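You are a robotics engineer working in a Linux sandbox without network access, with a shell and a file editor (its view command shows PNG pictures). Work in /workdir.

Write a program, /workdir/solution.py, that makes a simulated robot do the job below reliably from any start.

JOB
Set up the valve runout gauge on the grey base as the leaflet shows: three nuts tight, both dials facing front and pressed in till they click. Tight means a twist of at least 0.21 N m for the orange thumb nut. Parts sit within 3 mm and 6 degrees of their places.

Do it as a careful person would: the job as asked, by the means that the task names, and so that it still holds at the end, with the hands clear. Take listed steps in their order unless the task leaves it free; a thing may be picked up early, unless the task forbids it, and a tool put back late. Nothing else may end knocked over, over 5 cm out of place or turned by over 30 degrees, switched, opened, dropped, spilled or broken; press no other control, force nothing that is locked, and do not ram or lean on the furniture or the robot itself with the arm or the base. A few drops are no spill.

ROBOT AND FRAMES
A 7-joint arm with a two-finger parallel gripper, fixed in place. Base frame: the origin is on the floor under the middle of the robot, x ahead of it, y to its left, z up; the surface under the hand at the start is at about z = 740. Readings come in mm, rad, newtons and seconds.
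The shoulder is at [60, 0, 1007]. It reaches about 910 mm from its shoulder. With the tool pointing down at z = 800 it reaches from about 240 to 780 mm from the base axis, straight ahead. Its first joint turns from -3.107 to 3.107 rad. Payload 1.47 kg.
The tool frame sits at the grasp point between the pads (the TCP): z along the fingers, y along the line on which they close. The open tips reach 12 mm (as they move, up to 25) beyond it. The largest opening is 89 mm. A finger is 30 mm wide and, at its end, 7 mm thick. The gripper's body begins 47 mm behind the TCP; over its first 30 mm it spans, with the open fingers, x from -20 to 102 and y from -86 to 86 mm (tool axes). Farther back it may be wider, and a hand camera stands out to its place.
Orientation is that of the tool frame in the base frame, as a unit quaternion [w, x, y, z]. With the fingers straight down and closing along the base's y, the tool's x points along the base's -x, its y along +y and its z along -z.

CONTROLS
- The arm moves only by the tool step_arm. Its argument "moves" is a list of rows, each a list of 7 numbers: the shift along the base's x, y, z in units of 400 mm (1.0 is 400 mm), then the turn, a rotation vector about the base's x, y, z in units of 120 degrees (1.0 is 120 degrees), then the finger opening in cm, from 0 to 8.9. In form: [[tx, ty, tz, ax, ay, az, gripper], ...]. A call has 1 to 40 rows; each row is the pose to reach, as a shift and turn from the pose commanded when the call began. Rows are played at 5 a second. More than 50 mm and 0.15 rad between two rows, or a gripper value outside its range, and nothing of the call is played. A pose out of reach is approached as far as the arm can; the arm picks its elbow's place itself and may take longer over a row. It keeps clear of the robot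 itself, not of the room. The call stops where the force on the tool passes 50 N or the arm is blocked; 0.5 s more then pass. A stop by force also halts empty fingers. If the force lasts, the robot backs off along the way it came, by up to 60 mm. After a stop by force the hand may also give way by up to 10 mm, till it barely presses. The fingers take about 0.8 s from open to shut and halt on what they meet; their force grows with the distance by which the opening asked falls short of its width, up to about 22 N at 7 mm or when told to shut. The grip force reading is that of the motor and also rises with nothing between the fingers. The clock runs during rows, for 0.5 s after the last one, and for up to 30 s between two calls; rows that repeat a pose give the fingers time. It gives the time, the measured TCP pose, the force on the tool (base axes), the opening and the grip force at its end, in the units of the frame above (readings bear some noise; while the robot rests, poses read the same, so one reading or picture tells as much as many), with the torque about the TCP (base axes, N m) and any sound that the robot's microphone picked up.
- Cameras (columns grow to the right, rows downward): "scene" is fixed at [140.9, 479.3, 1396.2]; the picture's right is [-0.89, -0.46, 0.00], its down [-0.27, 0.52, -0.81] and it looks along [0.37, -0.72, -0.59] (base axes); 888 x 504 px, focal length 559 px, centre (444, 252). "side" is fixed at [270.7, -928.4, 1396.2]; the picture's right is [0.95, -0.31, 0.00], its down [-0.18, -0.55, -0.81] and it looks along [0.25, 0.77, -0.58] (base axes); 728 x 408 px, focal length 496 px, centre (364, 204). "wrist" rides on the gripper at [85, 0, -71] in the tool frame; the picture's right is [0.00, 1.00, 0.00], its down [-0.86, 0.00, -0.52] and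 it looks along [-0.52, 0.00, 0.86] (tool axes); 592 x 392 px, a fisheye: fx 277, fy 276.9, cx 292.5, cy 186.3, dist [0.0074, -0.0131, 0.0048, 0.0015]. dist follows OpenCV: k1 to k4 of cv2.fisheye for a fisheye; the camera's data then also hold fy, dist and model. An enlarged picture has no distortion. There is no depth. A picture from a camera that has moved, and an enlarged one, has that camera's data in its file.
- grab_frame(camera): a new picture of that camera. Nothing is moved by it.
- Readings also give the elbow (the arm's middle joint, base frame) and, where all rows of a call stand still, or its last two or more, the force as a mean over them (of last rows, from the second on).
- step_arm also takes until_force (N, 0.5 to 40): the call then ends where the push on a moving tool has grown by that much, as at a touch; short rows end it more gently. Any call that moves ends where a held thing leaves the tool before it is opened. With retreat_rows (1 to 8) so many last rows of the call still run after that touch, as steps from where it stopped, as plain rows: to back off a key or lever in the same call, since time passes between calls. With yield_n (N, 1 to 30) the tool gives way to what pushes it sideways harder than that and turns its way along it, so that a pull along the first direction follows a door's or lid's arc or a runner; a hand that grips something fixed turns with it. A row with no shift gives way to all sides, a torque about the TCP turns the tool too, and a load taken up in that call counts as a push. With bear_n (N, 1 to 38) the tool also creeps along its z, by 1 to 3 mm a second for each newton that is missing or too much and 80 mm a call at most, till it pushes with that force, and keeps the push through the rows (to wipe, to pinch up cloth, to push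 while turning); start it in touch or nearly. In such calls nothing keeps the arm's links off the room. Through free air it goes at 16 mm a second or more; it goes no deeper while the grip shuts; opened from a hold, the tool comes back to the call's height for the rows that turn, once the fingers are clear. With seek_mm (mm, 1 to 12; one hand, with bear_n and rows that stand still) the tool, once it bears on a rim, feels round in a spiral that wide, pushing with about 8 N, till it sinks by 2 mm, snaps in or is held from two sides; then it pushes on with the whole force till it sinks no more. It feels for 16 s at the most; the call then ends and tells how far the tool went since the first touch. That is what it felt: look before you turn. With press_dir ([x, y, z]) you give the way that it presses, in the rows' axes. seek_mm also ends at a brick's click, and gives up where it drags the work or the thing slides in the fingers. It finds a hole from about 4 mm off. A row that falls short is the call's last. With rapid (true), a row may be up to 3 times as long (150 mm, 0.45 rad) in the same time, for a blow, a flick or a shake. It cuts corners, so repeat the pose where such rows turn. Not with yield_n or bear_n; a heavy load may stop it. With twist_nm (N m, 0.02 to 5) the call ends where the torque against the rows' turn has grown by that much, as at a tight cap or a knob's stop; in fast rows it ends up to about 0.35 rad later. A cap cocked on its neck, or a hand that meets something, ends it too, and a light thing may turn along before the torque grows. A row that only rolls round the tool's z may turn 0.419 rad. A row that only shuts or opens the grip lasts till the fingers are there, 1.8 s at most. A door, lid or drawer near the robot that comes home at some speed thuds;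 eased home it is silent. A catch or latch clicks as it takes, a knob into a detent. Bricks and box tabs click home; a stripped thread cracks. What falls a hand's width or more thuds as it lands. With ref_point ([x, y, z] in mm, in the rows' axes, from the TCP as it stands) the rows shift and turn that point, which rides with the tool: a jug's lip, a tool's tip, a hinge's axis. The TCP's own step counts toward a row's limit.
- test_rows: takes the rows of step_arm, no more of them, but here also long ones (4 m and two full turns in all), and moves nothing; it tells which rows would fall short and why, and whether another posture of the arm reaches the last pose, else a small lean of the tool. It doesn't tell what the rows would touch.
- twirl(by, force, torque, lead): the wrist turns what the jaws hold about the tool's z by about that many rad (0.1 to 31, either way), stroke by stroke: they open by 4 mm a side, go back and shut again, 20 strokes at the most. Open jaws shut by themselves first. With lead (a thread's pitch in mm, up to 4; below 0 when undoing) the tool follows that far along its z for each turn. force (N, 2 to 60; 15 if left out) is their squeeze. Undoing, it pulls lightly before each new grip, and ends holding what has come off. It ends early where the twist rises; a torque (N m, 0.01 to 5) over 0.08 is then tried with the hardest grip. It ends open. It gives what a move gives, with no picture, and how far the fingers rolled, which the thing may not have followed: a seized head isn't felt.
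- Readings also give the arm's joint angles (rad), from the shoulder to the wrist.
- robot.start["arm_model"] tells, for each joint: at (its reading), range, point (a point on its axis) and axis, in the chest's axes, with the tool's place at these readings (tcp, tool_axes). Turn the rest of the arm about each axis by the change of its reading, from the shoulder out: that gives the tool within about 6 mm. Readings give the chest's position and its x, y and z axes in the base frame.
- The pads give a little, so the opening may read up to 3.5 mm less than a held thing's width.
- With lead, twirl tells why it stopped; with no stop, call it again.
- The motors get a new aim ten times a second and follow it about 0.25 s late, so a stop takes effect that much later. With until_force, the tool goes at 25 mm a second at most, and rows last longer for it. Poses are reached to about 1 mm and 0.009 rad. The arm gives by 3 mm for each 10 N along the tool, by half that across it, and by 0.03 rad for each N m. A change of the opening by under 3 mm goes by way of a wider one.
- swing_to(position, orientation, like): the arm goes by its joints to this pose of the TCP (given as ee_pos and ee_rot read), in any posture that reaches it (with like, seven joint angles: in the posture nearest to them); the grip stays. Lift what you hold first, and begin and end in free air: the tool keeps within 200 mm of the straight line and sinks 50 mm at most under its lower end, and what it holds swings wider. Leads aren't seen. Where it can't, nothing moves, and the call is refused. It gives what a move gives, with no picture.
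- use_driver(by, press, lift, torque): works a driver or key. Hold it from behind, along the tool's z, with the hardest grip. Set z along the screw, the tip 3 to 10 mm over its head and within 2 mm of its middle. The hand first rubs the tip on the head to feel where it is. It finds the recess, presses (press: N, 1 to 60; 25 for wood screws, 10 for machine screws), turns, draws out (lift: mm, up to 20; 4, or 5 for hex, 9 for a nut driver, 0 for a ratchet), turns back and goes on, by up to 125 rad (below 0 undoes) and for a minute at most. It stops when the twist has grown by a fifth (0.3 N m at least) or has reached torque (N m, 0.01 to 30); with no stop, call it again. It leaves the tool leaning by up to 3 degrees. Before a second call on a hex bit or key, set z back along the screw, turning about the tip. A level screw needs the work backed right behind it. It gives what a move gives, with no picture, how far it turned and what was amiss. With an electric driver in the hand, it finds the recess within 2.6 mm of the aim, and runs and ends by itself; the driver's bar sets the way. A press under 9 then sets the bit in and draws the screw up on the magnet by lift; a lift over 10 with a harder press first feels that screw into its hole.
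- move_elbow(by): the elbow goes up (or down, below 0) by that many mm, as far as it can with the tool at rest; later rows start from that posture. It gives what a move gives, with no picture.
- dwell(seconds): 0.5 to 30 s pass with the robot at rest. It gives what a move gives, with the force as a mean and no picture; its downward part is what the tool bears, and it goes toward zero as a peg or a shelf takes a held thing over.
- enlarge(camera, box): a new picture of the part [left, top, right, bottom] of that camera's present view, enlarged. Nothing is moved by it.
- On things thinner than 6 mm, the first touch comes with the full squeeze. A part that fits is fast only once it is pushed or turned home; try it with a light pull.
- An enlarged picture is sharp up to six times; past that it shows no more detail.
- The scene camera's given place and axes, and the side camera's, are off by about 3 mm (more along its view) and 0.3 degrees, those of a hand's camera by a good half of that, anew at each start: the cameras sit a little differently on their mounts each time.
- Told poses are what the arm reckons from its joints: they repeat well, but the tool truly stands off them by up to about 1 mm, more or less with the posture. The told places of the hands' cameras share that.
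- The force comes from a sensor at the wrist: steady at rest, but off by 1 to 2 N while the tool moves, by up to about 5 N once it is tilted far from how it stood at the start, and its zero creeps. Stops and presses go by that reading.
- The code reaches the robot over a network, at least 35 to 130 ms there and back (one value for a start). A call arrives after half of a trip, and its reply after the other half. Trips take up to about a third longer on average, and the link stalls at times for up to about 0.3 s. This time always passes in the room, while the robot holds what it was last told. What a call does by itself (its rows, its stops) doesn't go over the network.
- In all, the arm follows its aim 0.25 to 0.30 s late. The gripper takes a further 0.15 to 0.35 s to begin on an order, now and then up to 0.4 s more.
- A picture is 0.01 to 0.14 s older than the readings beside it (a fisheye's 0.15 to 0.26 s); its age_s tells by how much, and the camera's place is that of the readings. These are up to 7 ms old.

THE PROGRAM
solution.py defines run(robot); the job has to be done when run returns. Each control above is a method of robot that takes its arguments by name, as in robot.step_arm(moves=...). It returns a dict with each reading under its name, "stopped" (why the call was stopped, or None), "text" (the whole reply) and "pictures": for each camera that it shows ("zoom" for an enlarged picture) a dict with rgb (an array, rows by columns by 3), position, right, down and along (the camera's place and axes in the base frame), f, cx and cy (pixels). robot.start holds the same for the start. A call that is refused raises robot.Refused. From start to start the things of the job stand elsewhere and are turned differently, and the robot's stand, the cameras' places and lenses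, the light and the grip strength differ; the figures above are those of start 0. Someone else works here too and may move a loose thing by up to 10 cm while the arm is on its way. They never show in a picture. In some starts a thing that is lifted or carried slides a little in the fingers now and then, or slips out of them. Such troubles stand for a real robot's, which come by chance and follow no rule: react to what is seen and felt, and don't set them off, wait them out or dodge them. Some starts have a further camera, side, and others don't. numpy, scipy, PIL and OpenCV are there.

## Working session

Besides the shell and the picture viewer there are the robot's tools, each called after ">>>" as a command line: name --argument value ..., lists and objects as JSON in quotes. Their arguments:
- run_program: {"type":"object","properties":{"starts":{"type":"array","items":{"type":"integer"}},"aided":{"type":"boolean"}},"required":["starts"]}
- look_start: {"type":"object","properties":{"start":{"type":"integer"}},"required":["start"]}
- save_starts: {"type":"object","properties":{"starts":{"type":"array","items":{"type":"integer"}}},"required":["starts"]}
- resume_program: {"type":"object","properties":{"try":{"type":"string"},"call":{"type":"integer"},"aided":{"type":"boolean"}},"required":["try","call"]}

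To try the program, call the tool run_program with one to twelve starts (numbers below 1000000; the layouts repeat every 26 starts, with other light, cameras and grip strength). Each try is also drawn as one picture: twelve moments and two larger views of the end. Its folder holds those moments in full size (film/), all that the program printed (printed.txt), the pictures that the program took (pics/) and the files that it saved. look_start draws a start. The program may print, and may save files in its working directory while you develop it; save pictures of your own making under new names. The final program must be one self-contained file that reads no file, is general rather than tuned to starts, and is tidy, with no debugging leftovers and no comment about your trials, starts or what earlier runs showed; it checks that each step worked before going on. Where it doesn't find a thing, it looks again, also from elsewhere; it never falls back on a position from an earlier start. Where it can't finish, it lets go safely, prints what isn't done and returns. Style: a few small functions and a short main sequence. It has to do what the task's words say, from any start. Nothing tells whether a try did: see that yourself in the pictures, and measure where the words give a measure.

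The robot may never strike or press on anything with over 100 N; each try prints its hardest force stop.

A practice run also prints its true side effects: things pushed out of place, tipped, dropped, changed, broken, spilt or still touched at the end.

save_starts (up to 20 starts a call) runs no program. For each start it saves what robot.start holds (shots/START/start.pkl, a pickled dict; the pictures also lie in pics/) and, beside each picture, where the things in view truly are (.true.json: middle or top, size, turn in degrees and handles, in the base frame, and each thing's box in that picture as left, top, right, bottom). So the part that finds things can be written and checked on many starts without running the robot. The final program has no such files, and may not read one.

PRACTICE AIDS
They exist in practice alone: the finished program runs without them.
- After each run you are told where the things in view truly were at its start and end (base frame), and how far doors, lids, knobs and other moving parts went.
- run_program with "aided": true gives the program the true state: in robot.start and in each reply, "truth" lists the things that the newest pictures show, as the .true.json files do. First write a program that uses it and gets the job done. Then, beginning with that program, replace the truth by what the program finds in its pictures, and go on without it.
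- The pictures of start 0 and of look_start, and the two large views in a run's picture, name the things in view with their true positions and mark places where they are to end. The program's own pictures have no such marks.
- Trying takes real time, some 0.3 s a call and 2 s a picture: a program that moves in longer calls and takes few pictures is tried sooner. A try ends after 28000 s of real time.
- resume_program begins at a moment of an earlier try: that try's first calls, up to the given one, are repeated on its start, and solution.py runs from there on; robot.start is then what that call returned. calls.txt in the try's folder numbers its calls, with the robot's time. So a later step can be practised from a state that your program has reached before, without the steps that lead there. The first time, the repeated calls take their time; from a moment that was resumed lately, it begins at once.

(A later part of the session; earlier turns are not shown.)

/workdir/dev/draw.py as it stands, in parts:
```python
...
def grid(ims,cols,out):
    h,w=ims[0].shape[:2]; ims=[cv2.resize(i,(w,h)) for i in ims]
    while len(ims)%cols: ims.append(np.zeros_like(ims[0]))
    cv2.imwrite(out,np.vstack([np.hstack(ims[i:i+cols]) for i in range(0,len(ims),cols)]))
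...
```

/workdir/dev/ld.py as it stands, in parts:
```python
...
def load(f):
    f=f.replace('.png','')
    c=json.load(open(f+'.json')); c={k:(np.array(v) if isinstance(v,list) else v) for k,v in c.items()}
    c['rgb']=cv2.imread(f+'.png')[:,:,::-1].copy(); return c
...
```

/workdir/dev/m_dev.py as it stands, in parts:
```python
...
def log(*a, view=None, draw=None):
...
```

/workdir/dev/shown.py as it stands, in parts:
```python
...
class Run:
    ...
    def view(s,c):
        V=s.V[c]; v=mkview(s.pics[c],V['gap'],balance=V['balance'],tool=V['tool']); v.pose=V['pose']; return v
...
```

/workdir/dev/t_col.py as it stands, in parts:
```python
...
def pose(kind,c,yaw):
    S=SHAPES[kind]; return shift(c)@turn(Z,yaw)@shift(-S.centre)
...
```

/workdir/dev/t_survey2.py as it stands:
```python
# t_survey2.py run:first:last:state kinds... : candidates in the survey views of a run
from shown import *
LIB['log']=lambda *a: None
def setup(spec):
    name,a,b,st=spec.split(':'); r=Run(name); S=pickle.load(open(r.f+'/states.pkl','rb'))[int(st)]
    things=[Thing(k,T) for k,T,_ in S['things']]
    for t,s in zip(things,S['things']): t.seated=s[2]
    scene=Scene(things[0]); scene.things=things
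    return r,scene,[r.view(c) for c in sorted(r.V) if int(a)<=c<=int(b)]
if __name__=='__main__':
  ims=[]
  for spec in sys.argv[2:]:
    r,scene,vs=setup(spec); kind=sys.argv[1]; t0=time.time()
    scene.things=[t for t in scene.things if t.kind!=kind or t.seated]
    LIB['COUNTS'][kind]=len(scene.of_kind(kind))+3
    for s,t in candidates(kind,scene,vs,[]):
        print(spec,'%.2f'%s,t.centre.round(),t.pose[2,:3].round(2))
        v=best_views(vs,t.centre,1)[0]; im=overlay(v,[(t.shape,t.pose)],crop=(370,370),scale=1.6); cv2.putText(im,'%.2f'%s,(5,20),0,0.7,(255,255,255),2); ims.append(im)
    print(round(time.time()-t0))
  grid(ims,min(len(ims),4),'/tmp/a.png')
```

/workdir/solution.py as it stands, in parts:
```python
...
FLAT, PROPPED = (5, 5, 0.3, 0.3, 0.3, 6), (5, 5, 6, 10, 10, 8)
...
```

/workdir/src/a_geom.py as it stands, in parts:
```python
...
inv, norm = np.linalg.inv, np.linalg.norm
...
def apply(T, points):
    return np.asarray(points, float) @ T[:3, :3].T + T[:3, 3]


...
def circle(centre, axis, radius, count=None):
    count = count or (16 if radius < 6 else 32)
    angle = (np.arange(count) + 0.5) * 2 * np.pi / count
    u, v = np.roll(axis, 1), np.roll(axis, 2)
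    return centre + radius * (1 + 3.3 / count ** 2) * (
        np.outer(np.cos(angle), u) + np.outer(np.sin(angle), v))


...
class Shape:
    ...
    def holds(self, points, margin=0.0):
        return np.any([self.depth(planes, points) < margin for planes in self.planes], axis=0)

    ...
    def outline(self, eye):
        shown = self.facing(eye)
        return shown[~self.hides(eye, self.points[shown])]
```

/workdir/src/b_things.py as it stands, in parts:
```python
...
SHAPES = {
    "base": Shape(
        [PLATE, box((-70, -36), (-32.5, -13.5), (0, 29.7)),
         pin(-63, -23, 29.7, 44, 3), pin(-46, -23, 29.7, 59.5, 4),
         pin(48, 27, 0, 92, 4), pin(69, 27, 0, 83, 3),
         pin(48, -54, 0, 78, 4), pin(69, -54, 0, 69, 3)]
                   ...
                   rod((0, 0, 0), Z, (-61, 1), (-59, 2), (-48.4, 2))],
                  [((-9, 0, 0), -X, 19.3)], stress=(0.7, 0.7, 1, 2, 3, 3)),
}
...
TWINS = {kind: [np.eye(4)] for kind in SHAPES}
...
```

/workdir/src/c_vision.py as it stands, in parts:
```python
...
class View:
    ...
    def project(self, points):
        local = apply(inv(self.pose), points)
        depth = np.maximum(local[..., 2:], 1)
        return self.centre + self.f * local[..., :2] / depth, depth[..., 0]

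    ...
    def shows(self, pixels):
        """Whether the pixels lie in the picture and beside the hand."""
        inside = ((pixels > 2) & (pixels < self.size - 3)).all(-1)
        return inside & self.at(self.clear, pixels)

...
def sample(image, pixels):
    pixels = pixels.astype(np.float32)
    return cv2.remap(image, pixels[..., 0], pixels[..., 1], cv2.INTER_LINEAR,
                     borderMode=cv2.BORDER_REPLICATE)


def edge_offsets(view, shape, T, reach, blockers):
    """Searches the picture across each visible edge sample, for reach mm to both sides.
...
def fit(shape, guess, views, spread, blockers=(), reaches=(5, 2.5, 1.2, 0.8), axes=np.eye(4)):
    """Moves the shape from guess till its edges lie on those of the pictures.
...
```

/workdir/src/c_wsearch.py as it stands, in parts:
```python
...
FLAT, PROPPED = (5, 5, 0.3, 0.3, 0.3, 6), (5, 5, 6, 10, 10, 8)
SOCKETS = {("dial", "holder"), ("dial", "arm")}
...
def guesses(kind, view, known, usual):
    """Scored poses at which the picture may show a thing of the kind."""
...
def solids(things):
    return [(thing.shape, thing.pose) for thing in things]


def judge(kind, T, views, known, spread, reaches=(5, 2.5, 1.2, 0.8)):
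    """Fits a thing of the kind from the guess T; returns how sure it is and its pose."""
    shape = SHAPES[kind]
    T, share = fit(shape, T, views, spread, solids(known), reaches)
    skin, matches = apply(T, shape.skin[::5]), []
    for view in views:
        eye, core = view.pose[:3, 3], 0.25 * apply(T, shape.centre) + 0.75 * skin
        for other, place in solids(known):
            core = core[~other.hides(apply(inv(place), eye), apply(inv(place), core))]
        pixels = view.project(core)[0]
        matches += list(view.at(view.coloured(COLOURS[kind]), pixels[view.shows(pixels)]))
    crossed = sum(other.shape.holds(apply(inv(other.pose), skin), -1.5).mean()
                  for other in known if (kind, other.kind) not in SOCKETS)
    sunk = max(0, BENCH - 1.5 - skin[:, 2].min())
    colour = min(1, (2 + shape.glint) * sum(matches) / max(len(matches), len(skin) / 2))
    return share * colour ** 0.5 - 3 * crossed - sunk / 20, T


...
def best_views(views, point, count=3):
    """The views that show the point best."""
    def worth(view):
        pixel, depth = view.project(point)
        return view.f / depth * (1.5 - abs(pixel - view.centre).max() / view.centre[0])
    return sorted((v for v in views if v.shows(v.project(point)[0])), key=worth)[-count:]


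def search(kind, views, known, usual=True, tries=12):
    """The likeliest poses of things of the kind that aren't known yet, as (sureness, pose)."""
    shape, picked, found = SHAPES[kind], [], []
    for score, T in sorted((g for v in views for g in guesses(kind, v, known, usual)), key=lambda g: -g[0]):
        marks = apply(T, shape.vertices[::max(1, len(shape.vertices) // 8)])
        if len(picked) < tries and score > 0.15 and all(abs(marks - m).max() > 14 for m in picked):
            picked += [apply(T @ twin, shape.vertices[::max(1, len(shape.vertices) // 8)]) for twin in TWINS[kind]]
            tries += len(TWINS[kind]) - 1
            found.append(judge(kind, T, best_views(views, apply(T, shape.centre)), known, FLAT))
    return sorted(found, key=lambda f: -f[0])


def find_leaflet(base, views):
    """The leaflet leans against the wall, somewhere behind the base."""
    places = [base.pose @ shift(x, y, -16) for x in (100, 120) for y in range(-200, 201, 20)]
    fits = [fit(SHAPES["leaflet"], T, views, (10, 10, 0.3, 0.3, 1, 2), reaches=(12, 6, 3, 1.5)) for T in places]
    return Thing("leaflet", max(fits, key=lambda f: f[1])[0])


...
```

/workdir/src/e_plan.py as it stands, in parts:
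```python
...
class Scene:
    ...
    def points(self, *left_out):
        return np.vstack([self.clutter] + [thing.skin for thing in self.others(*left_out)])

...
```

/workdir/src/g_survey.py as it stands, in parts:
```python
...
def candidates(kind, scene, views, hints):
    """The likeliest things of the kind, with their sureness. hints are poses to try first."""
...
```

View /tmp/a.png

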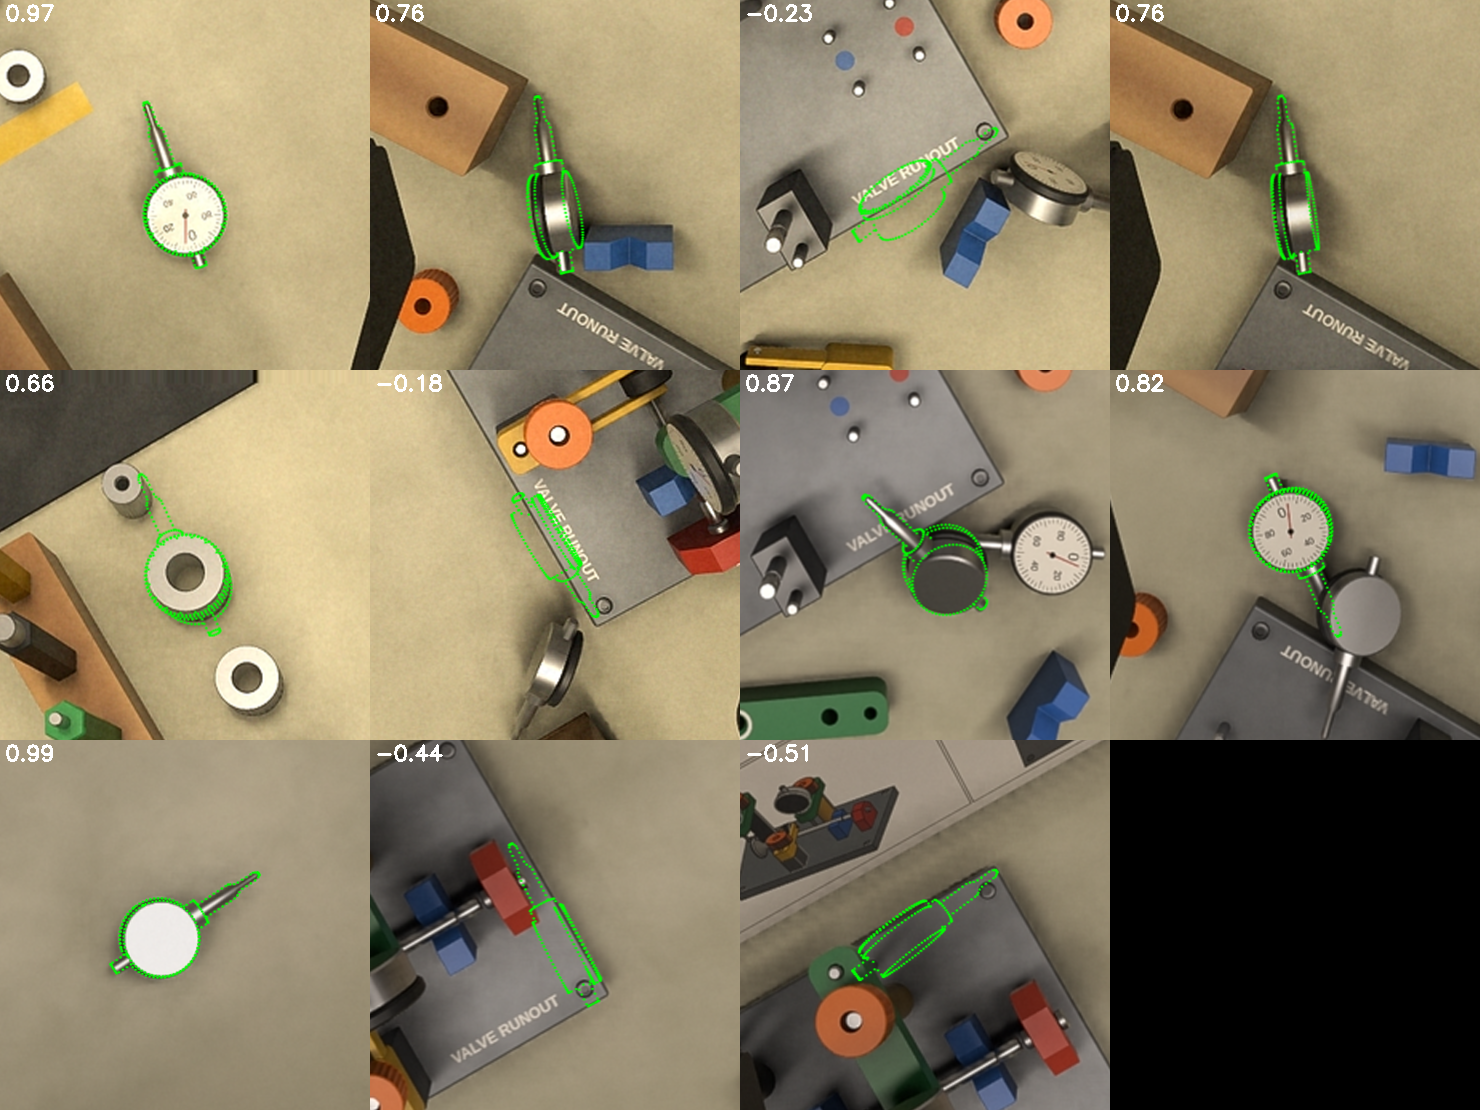

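```bash
cd /workdir/dev; cat > t_c.py <<'E'
from t_survey2 import *
r,scene,vs=setup('015_start7:425:458:13'); scene.things=[t for t in scene.things if t.kind!='dial' or t.seated]
LIB['COUNTS']['dial']=3
if not os.path.exists('/tmp/c.pkl'): pickle.dump([t.pose for s,t in candidates('dial',scene,vs,[])],open('/tmp/c.pkl','wb'))
shape=SHAPES['dial']; ims=[]
for T in pickle.load(open('/tmp/c.pkl','rb')):
    near=best_views(vs,apply(T,shape.centre))
    print('share',fit(shape,T,near,PROPPED,solids(scene.things))[1],judge('dial',T,near,scene.things,PROPPED)[0])
    for v in near:
        im=cv2.resize(v.rgb[:,:,::-1],None,fx=3,fy=3,interpolation=cv2.INTER_CUBIC)
        motion,offs,st,w,px=edge_offsets(v,shape,T,0.8,[])
        shown=shape.outline(apply(inv(T),v.pose[:3,3])); P=v.project(apply(T,shape.points[shown]))[0]
        if len(P)!=len(w): print('skip'); continue
        width=np.maximum(0.2,np.maximum(1.2*px,0.3))[:,None]; tot=(st*np.exp(-.5*(offs/width)**2)).sum(1)
        print(np.median(px), w@np.minimum(tot/.3,1)/w.sum())
        for p,t in zip(P,np.minimum(tot/.3,1)): cv2.circle(im,(int(p[0]*3+1),int(p[1]*3+1)),2,(0,int(255*t),int(255*(1-t))),-1)
        ims.append(cv2.getRectSubPix(im,(500,500),tuple(map(float,P.mean(0)*3))))
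grid(ims,3,'/tmp/a.png')
E
python3 t_c.py
```

```text
share 0.9145792567988826 0.8032265075239476
0.7716462469852414 0.9072638508722002
0.8168581510065365 0.8827189040414619
0.7819324373130583 0.9059363624280459
share 0.7109542452362265 0.5317397226477826
0.780883396677476 0.6295523343619183
0.7875838526191631 0.6893100354078915
```

View /tmp/a.png

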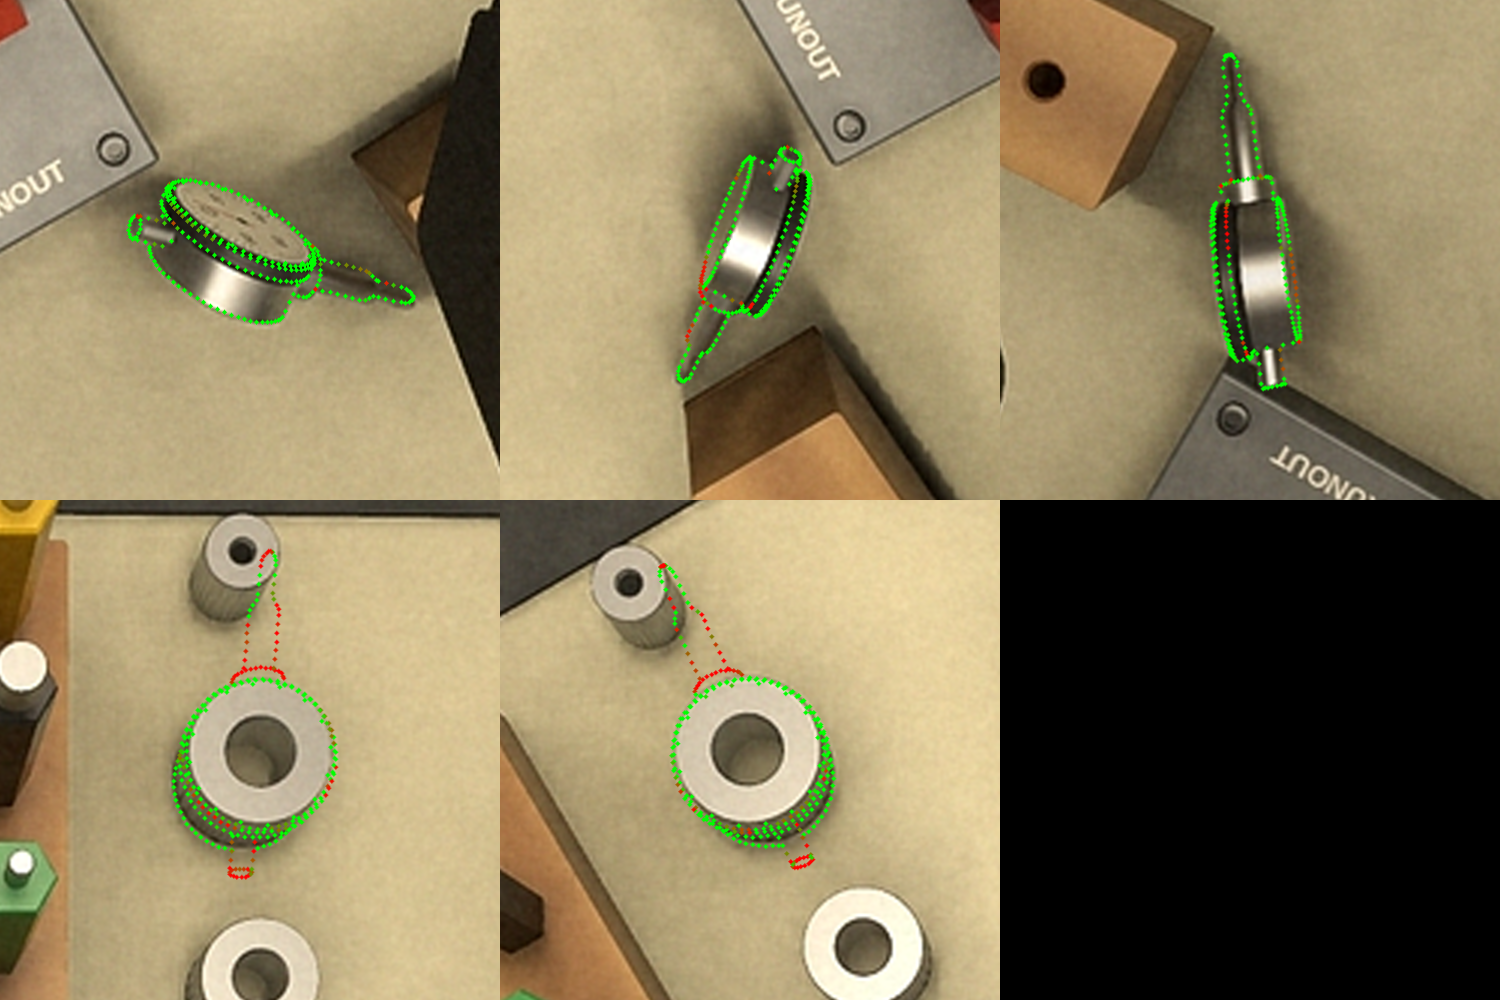

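```bash
cd /workdir; sed -i 's/stress=(0.7, 0.7, 1, 2, 3, 3)/stress=(0.4, 0.4, 1.5, 3, 3, 2)/' src/b_things.py
python3 - <<'E'
p='src/c_wsearch.py'; s=open(p).read()
s=s.replace('''    colour = min(1, (2 + shape.glint) * sum(matches) / max(len(matches), len(skin) / 2))
''','''    enough = 0.22 if kind in ("valve", "dial") else 0.5
    colour = min(1, sum(matches) / max(len(matches), len(skin) / 2) / enough)
''')
a=s.index('def search('); b=s.index('def find_leaflet')
s=s[:a]+'''def search(kind, views, known, usual=True, tries=12):
    """The likeliest poses of things of the kind that aren't known yet, as (sureness, pose)."""
    shape, tried, found = SHAPES[kind], [], []
    marks = shape.vertices[::max(1, len(shape.vertices) // 8)]
    scored = [guess for view in views for guess in guesses(kind, view, known, usual) if guess[0] > 0.15]
    for _, T in sorted(scored, key=lambda guess: -guess[0]):
        if len(found) == tries:
            break
        if all(abs(apply(T, marks) - old).max() > 14 for old in tried) and crossing(kind, T, known) < 0.2:
            tried += [apply(T @ twin, marks) for twin in TWINS[kind]]
            found.append(judge(kind, T, best_views(views, apply(T, shape.centre)), known, FLAT))
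    return sorted(found, key=lambda pair: -pair[0])


'''+s[b:]
s=s.replace('''    crossed = sum(other.shape.holds(apply(inv(other.pose), skin), -1.5).mean()
                  for other in known if (kind, other.kind) not in SOCKETS)
''','')
s=s.replace("- 3 * crossed - sunk / 20, T","- 3 * crossing(kind, T, known) - sunk / 20, T")
s=s.replace('''def judge(kind''','''def crossing(kind, T, known):
    """The share of a thing at T that would lie inside the known things."""
    skin, centre = apply(T, SHAPES[kind].skin[::5]), apply(T, SHAPES[kind].centre)
    return sum(other.shape.holds(apply(inv(other.pose), skin), -1.5).mean() for other in known
               if norm(other.centre - centre) < other.shape.radius + SHAPES[kind].radius
               and (kind, other.kind) not in SOCKETS)


def judge(kind''')
open(p,'w').write(s)
E
cd dev; python3 t_survey2.py dial 015_start7:12:30:1 015_start7:425:458:13 015_start12:10:28:1 015_start12:515:531:13 & python3 t_survey2.py valve 015_start4:10:28:1 015_start4:100:122:3 015_start12:83:105:3 015_start12:108:127:3 015_start0:114:136:3 > /tmp/v.txt; wait; cat /tmp/v.txt
```

```text
015_start7:12:30:1 0.97 [ 433. -376.  749.] [-1. -0.  0.]
015_start7:12:30:1 0.90 [ 562. -221.  756.] [-0.    0.95  0.31]
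50
015_start7:425:458:13 0.86 [ 562. -223.  756.] [-0.    0.95  0.31]
015_start7:425:458:13 0.63 [804. 418. 756.] [0.   0.95 0.31]
015_start7:425:458:13 0.34 [ 593. -204.  756.] [ 0.   -0.95  0.31]
62
015_start12:10:28:1 0.85 [591. -57. 756.] [-0.97  0.   -0.23]
015_start12:10:28:1 0.81 [567. -99. 749.] [-1. -0. -0.]
53
015_start12:515:531:13 0.74 [809. 512. 756.] [-0.    0.95  0.31]
015_start12:515:531:13 0.65 [ 535. -505.  756.] [ 0.   -0.95  0.31]
015_start12:515:531:13 0.00 [812. 532. 756.] [0.   0.95 0.31]
015_start4:10:28:1 0.77 [851. 173. 751.] [-0.    0.11  0.99]
015_start4:10:28:1 0.55 [672.  -5. 758.] [-0.03  0.14  0.99]
015_start4:10:28:1 0.51 [ 525. -690.  765.] [-0. -0.  1.]
21
015_start4:100:122:3 0.86 [382.  94. 751.] [-0.    0.11  0.99]
015_start4:100:122:3 0.50 [ 527. -695.  751.] [0.   0.11 0.99]
015_start4:100:122:3 0.50 [ 491. -649.  765.] [-0.  0.  1.]
18
015_start12:83:105:3 0.86 [413. 262. 751.] [0.   0.11 0.99]
015_start12:83:105:3 0.50 [ 491. -552.  751.] [-0.    0.11  0.99]
015_start12:83:105:3 0.50 [600.  26. 765.] [-0.  0.  1.]
21
015_start12:108:127:3 0.86 [413. 262. 751.] [0.   0.11 0.99]
015_start12:108:127:3 0.50 [ 491. -553.  751.] [-0.    0.11  0.99]
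015_start12:108:127:3 0.49 [600.  26. 765.] [-0.  0.  1.]
18
015_start0:114:136:3 0.89 [510.  -1. 751.] [0.   0.11 0.99]
015_start0:114:136:3 0.72 [508.  -6. 765.] [ 0. -0.  1.]
015_start0:114:136:3 0.54 [ 601. -245.  765.] [0.23 0.01 0.97]
21Traceback (most recent call last):
  File "/workdir/dev/t_survey2.py", line 18, in <module>
    v=best_views(vs,t.centre,1)[0]; im=overlay(v,[(t.shape,t.pose)],crop=(370,370),scale=1.6); cv2.putText(im,'%.2f'%s,(5,20),0,0.7,(255,255,255),2); ims.append(im)
      ~~~~~~~~~~~~~~~~~~~~~~~~~^^^
IndexError: list index out of range
```

View /workdir/runs/015_start7/film.png

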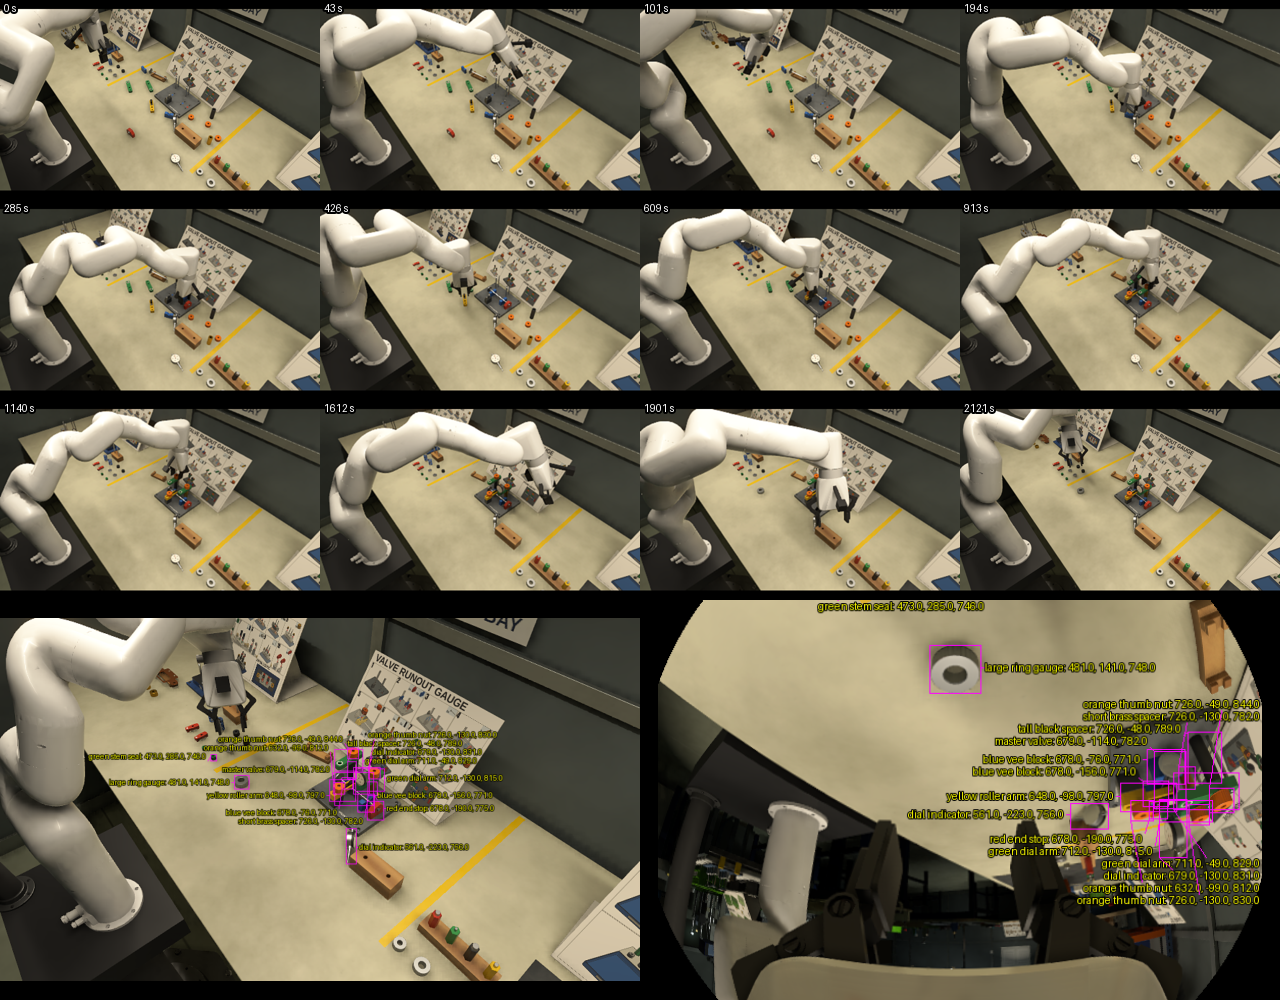

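```bash
cd /workdir; ls runs/015_start7/film | head -20; python3 -c "
import json;d=json.load(open('shots/7/pics/000_scene.true.json'));print(d.keys());print([t for t in d['things'] if 'valve' in t['name']]); print([t['name'] for t in d['things']])"
```

```text
00_0s.png
01_43s.png
02_101s.png
03_194s.png
04_285s.png
05_426s.png
06_609s.png
07_913s.png
08_1140s.png
09_1612s.png
10_1901s.png
11_2121s.png
dict_keys(['time_s', 'things'])
[{'name': 'master valve', 'centre': [721.0, 92.0, 765.0], 'size': [130.0, 36.0, 36.0], 'yaw': -76.0, 'tilt': 0, 'foot_top_z': [747.0, 783.0], 'box': [413, 164, 467, 197]}]
['blue vee block', 'blue vee block', 'red end stop', 'master valve', 'yellow roller arm', 'tall black spacer', 'green dial arm', 'short brass spacer', 'green dial arm', 'dial indicator', 'dial indicator', 'orange thumb nut', 'orange thumb nut', 'orange thumb nut', 'green stem seal', 'spring retainer']
```

```bash
cd /workdir/dev; cat > t_hub.py <<'E'
from shown import *
def hub(view,T):
    sight=apply(inv(T),view.pose[:3,3]); side=np.sign(sight[0])
    rings=np.array([view.project(apply(T,circle(8.4*side*X,X,r,16)))[0] for r in (0.6,1.4,4.5)])
    if not view.shows(rings).all(): return None
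    g=sample(view.log.mean(2),rings)
    return side,abs(sight[0])/norm(sight),np.median(g[2])-g[:2].min(), np.percentile(g[2],15)-g[:2].min()
out=[]
for name in ('015_start0','015_start4','015_start7','015_start12'):
    r=Run(name); S=pickle.load(open(r.f+'/states.pkl','rb'))[1]
    for k,T,_ in S['things']:
        if k=='dial':
            for c in sorted(r.V)[4:12]:
                h=hub(r.view(c),T)
                if h: out.append((name[4:],c,*h))
    for c,V in r.V.items():
        for w,k,T in V['draw']:
            if k=='dial' and (h:=hub(r.view(c),T)) and T[1,3]>-460: out.append((name[4:]+w,c,*h))
for o in sorted(out,key=lambda o:(o[2],o[4])): print('%s %d side %d cos %.2f  %.2f %.2f'%o)
E
python3 t_hub.py
```

```text
start7confirm 571 side -1 cos 0.55  -0.04 -0.08
start12confirm 392 side -1 cos 0.00  -0.01 -0.21
start7confirm 532 side -1 cos 0.55  0.00 -0.07
start7confirm 460 side -1 cos 0.02  0.01 -0.05
start7confirm 552 side -1 cos 0.55  0.05 -0.01
start0 20 side -1 cos 1.00  0.19 0.18
start0 23 side -1 cos 0.89  0.22 0.18
start4 22 side -1 cos 0.92  0.24 0.23
start7 22 side -1 cos 0.92  0.24 0.21
start0 12 side -1 cos 0.86  0.25 0.24
start4 20 side -1 cos 0.99  0.35 0.34
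start12confirm 310 side -1 cos 1.00  0.40 0.36
start7held 308 side -1 cos 0.36  0.41 0.14
start0confirm 369 side -1 cos 1.00  0.47 0.43
start7held 311 side -1 cos 0.35  0.50 0.43
start4 20 side -1 cos 0.92  0.52 0.52
start4 24 side -1 cos 0.87  0.53 0.52
start4 22 side -1 cos 0.97  0.53 0.51
start7 16 side -1 cos 0.99  0.58 0.57
start12 18 side -1 cos 0.91  0.77 0.76
start12 23 side -1 cos 0.85  0.77 0.76
start12 14 side -1 cos 0.85  0.78 0.70
start12 20 side -1 cos 0.97  0.80 0.78
start7inspect 316 side -1 cos 0.55  1.02 1.00
start7confirm 304 side -1 cos 0.55  1.19 1.16
start0held 373 side -1 cos 0.96  1.23 1.12
start0held 376 side -1 cos 0.96  1.28 1.27
start0inspect 381 side -1 cos 1.00  1.28 1.28
start12inspect 322 side -1 cos 1.00  1.29 1.27
start12held 317 side -1 cos 0.96  1.30 1.29
start12held 314 side -1 cos 0.96  1.43 1.39
start0confirm 399 side 1 cos 0.02  -0.01 -0.16
start0confirm 383 side 1 cos 1.00  -0.00 -0.02
start12 18 side 1 cos 0.71  0.00 -0.00
start7confirm 510 side 1 cos 0.55  0.00 -0.03
start12 23 side 1 cos 0.99  0.00 -0.01
start12 25 side 1 cos 0.78  0.00 -0.00
start0 23 side 1 cos 0.86  0.00 -0.01
start0held 390 side 1 cos 0.97  0.01 -0.02
start12held 381 side 1 cos 0.37  0.01 -0.01
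start12held 384 side 1 cos 0.37  0.01 -0.00
start12confirm 377 side 1 cos 0.56  0.01 -0.01
start12confirm 324 side 1 cos 1.00  0.01 -0.03
start0 18 side 1 cos 0.92  0.01 -0.01
start0inspect 395 side 1 cos 1.00  0.01 0.00
start0 20 side 1 cos 0.96  0.01 -0.01
start12 20 side 1 cos 0.93  0.01 -0.02
start12inspect 389 side 1 cos 0.57  0.01 -0.01
start12held 332 side 1 cos 0.95  0.02 -0.03
start12confirm 328 side 1 cos 0.97  0.02 -0.09
start0held 387 side 1 cos 0.96  0.03 -0.08
start12held 335 side 1 cos 1.00  0.03 0.00
start7 16 side 1 cos 0.90  0.04 0.01
start12held 348 side 1 cos 0.99  0.04 0.01
start12held 342 side 1 cos 1.00  0.05 0.00
start7held 503 side 1 cos 0.76  0.05 0.03
start7inspect 508 side 1 cos 0.91  0.06 -0.00
```

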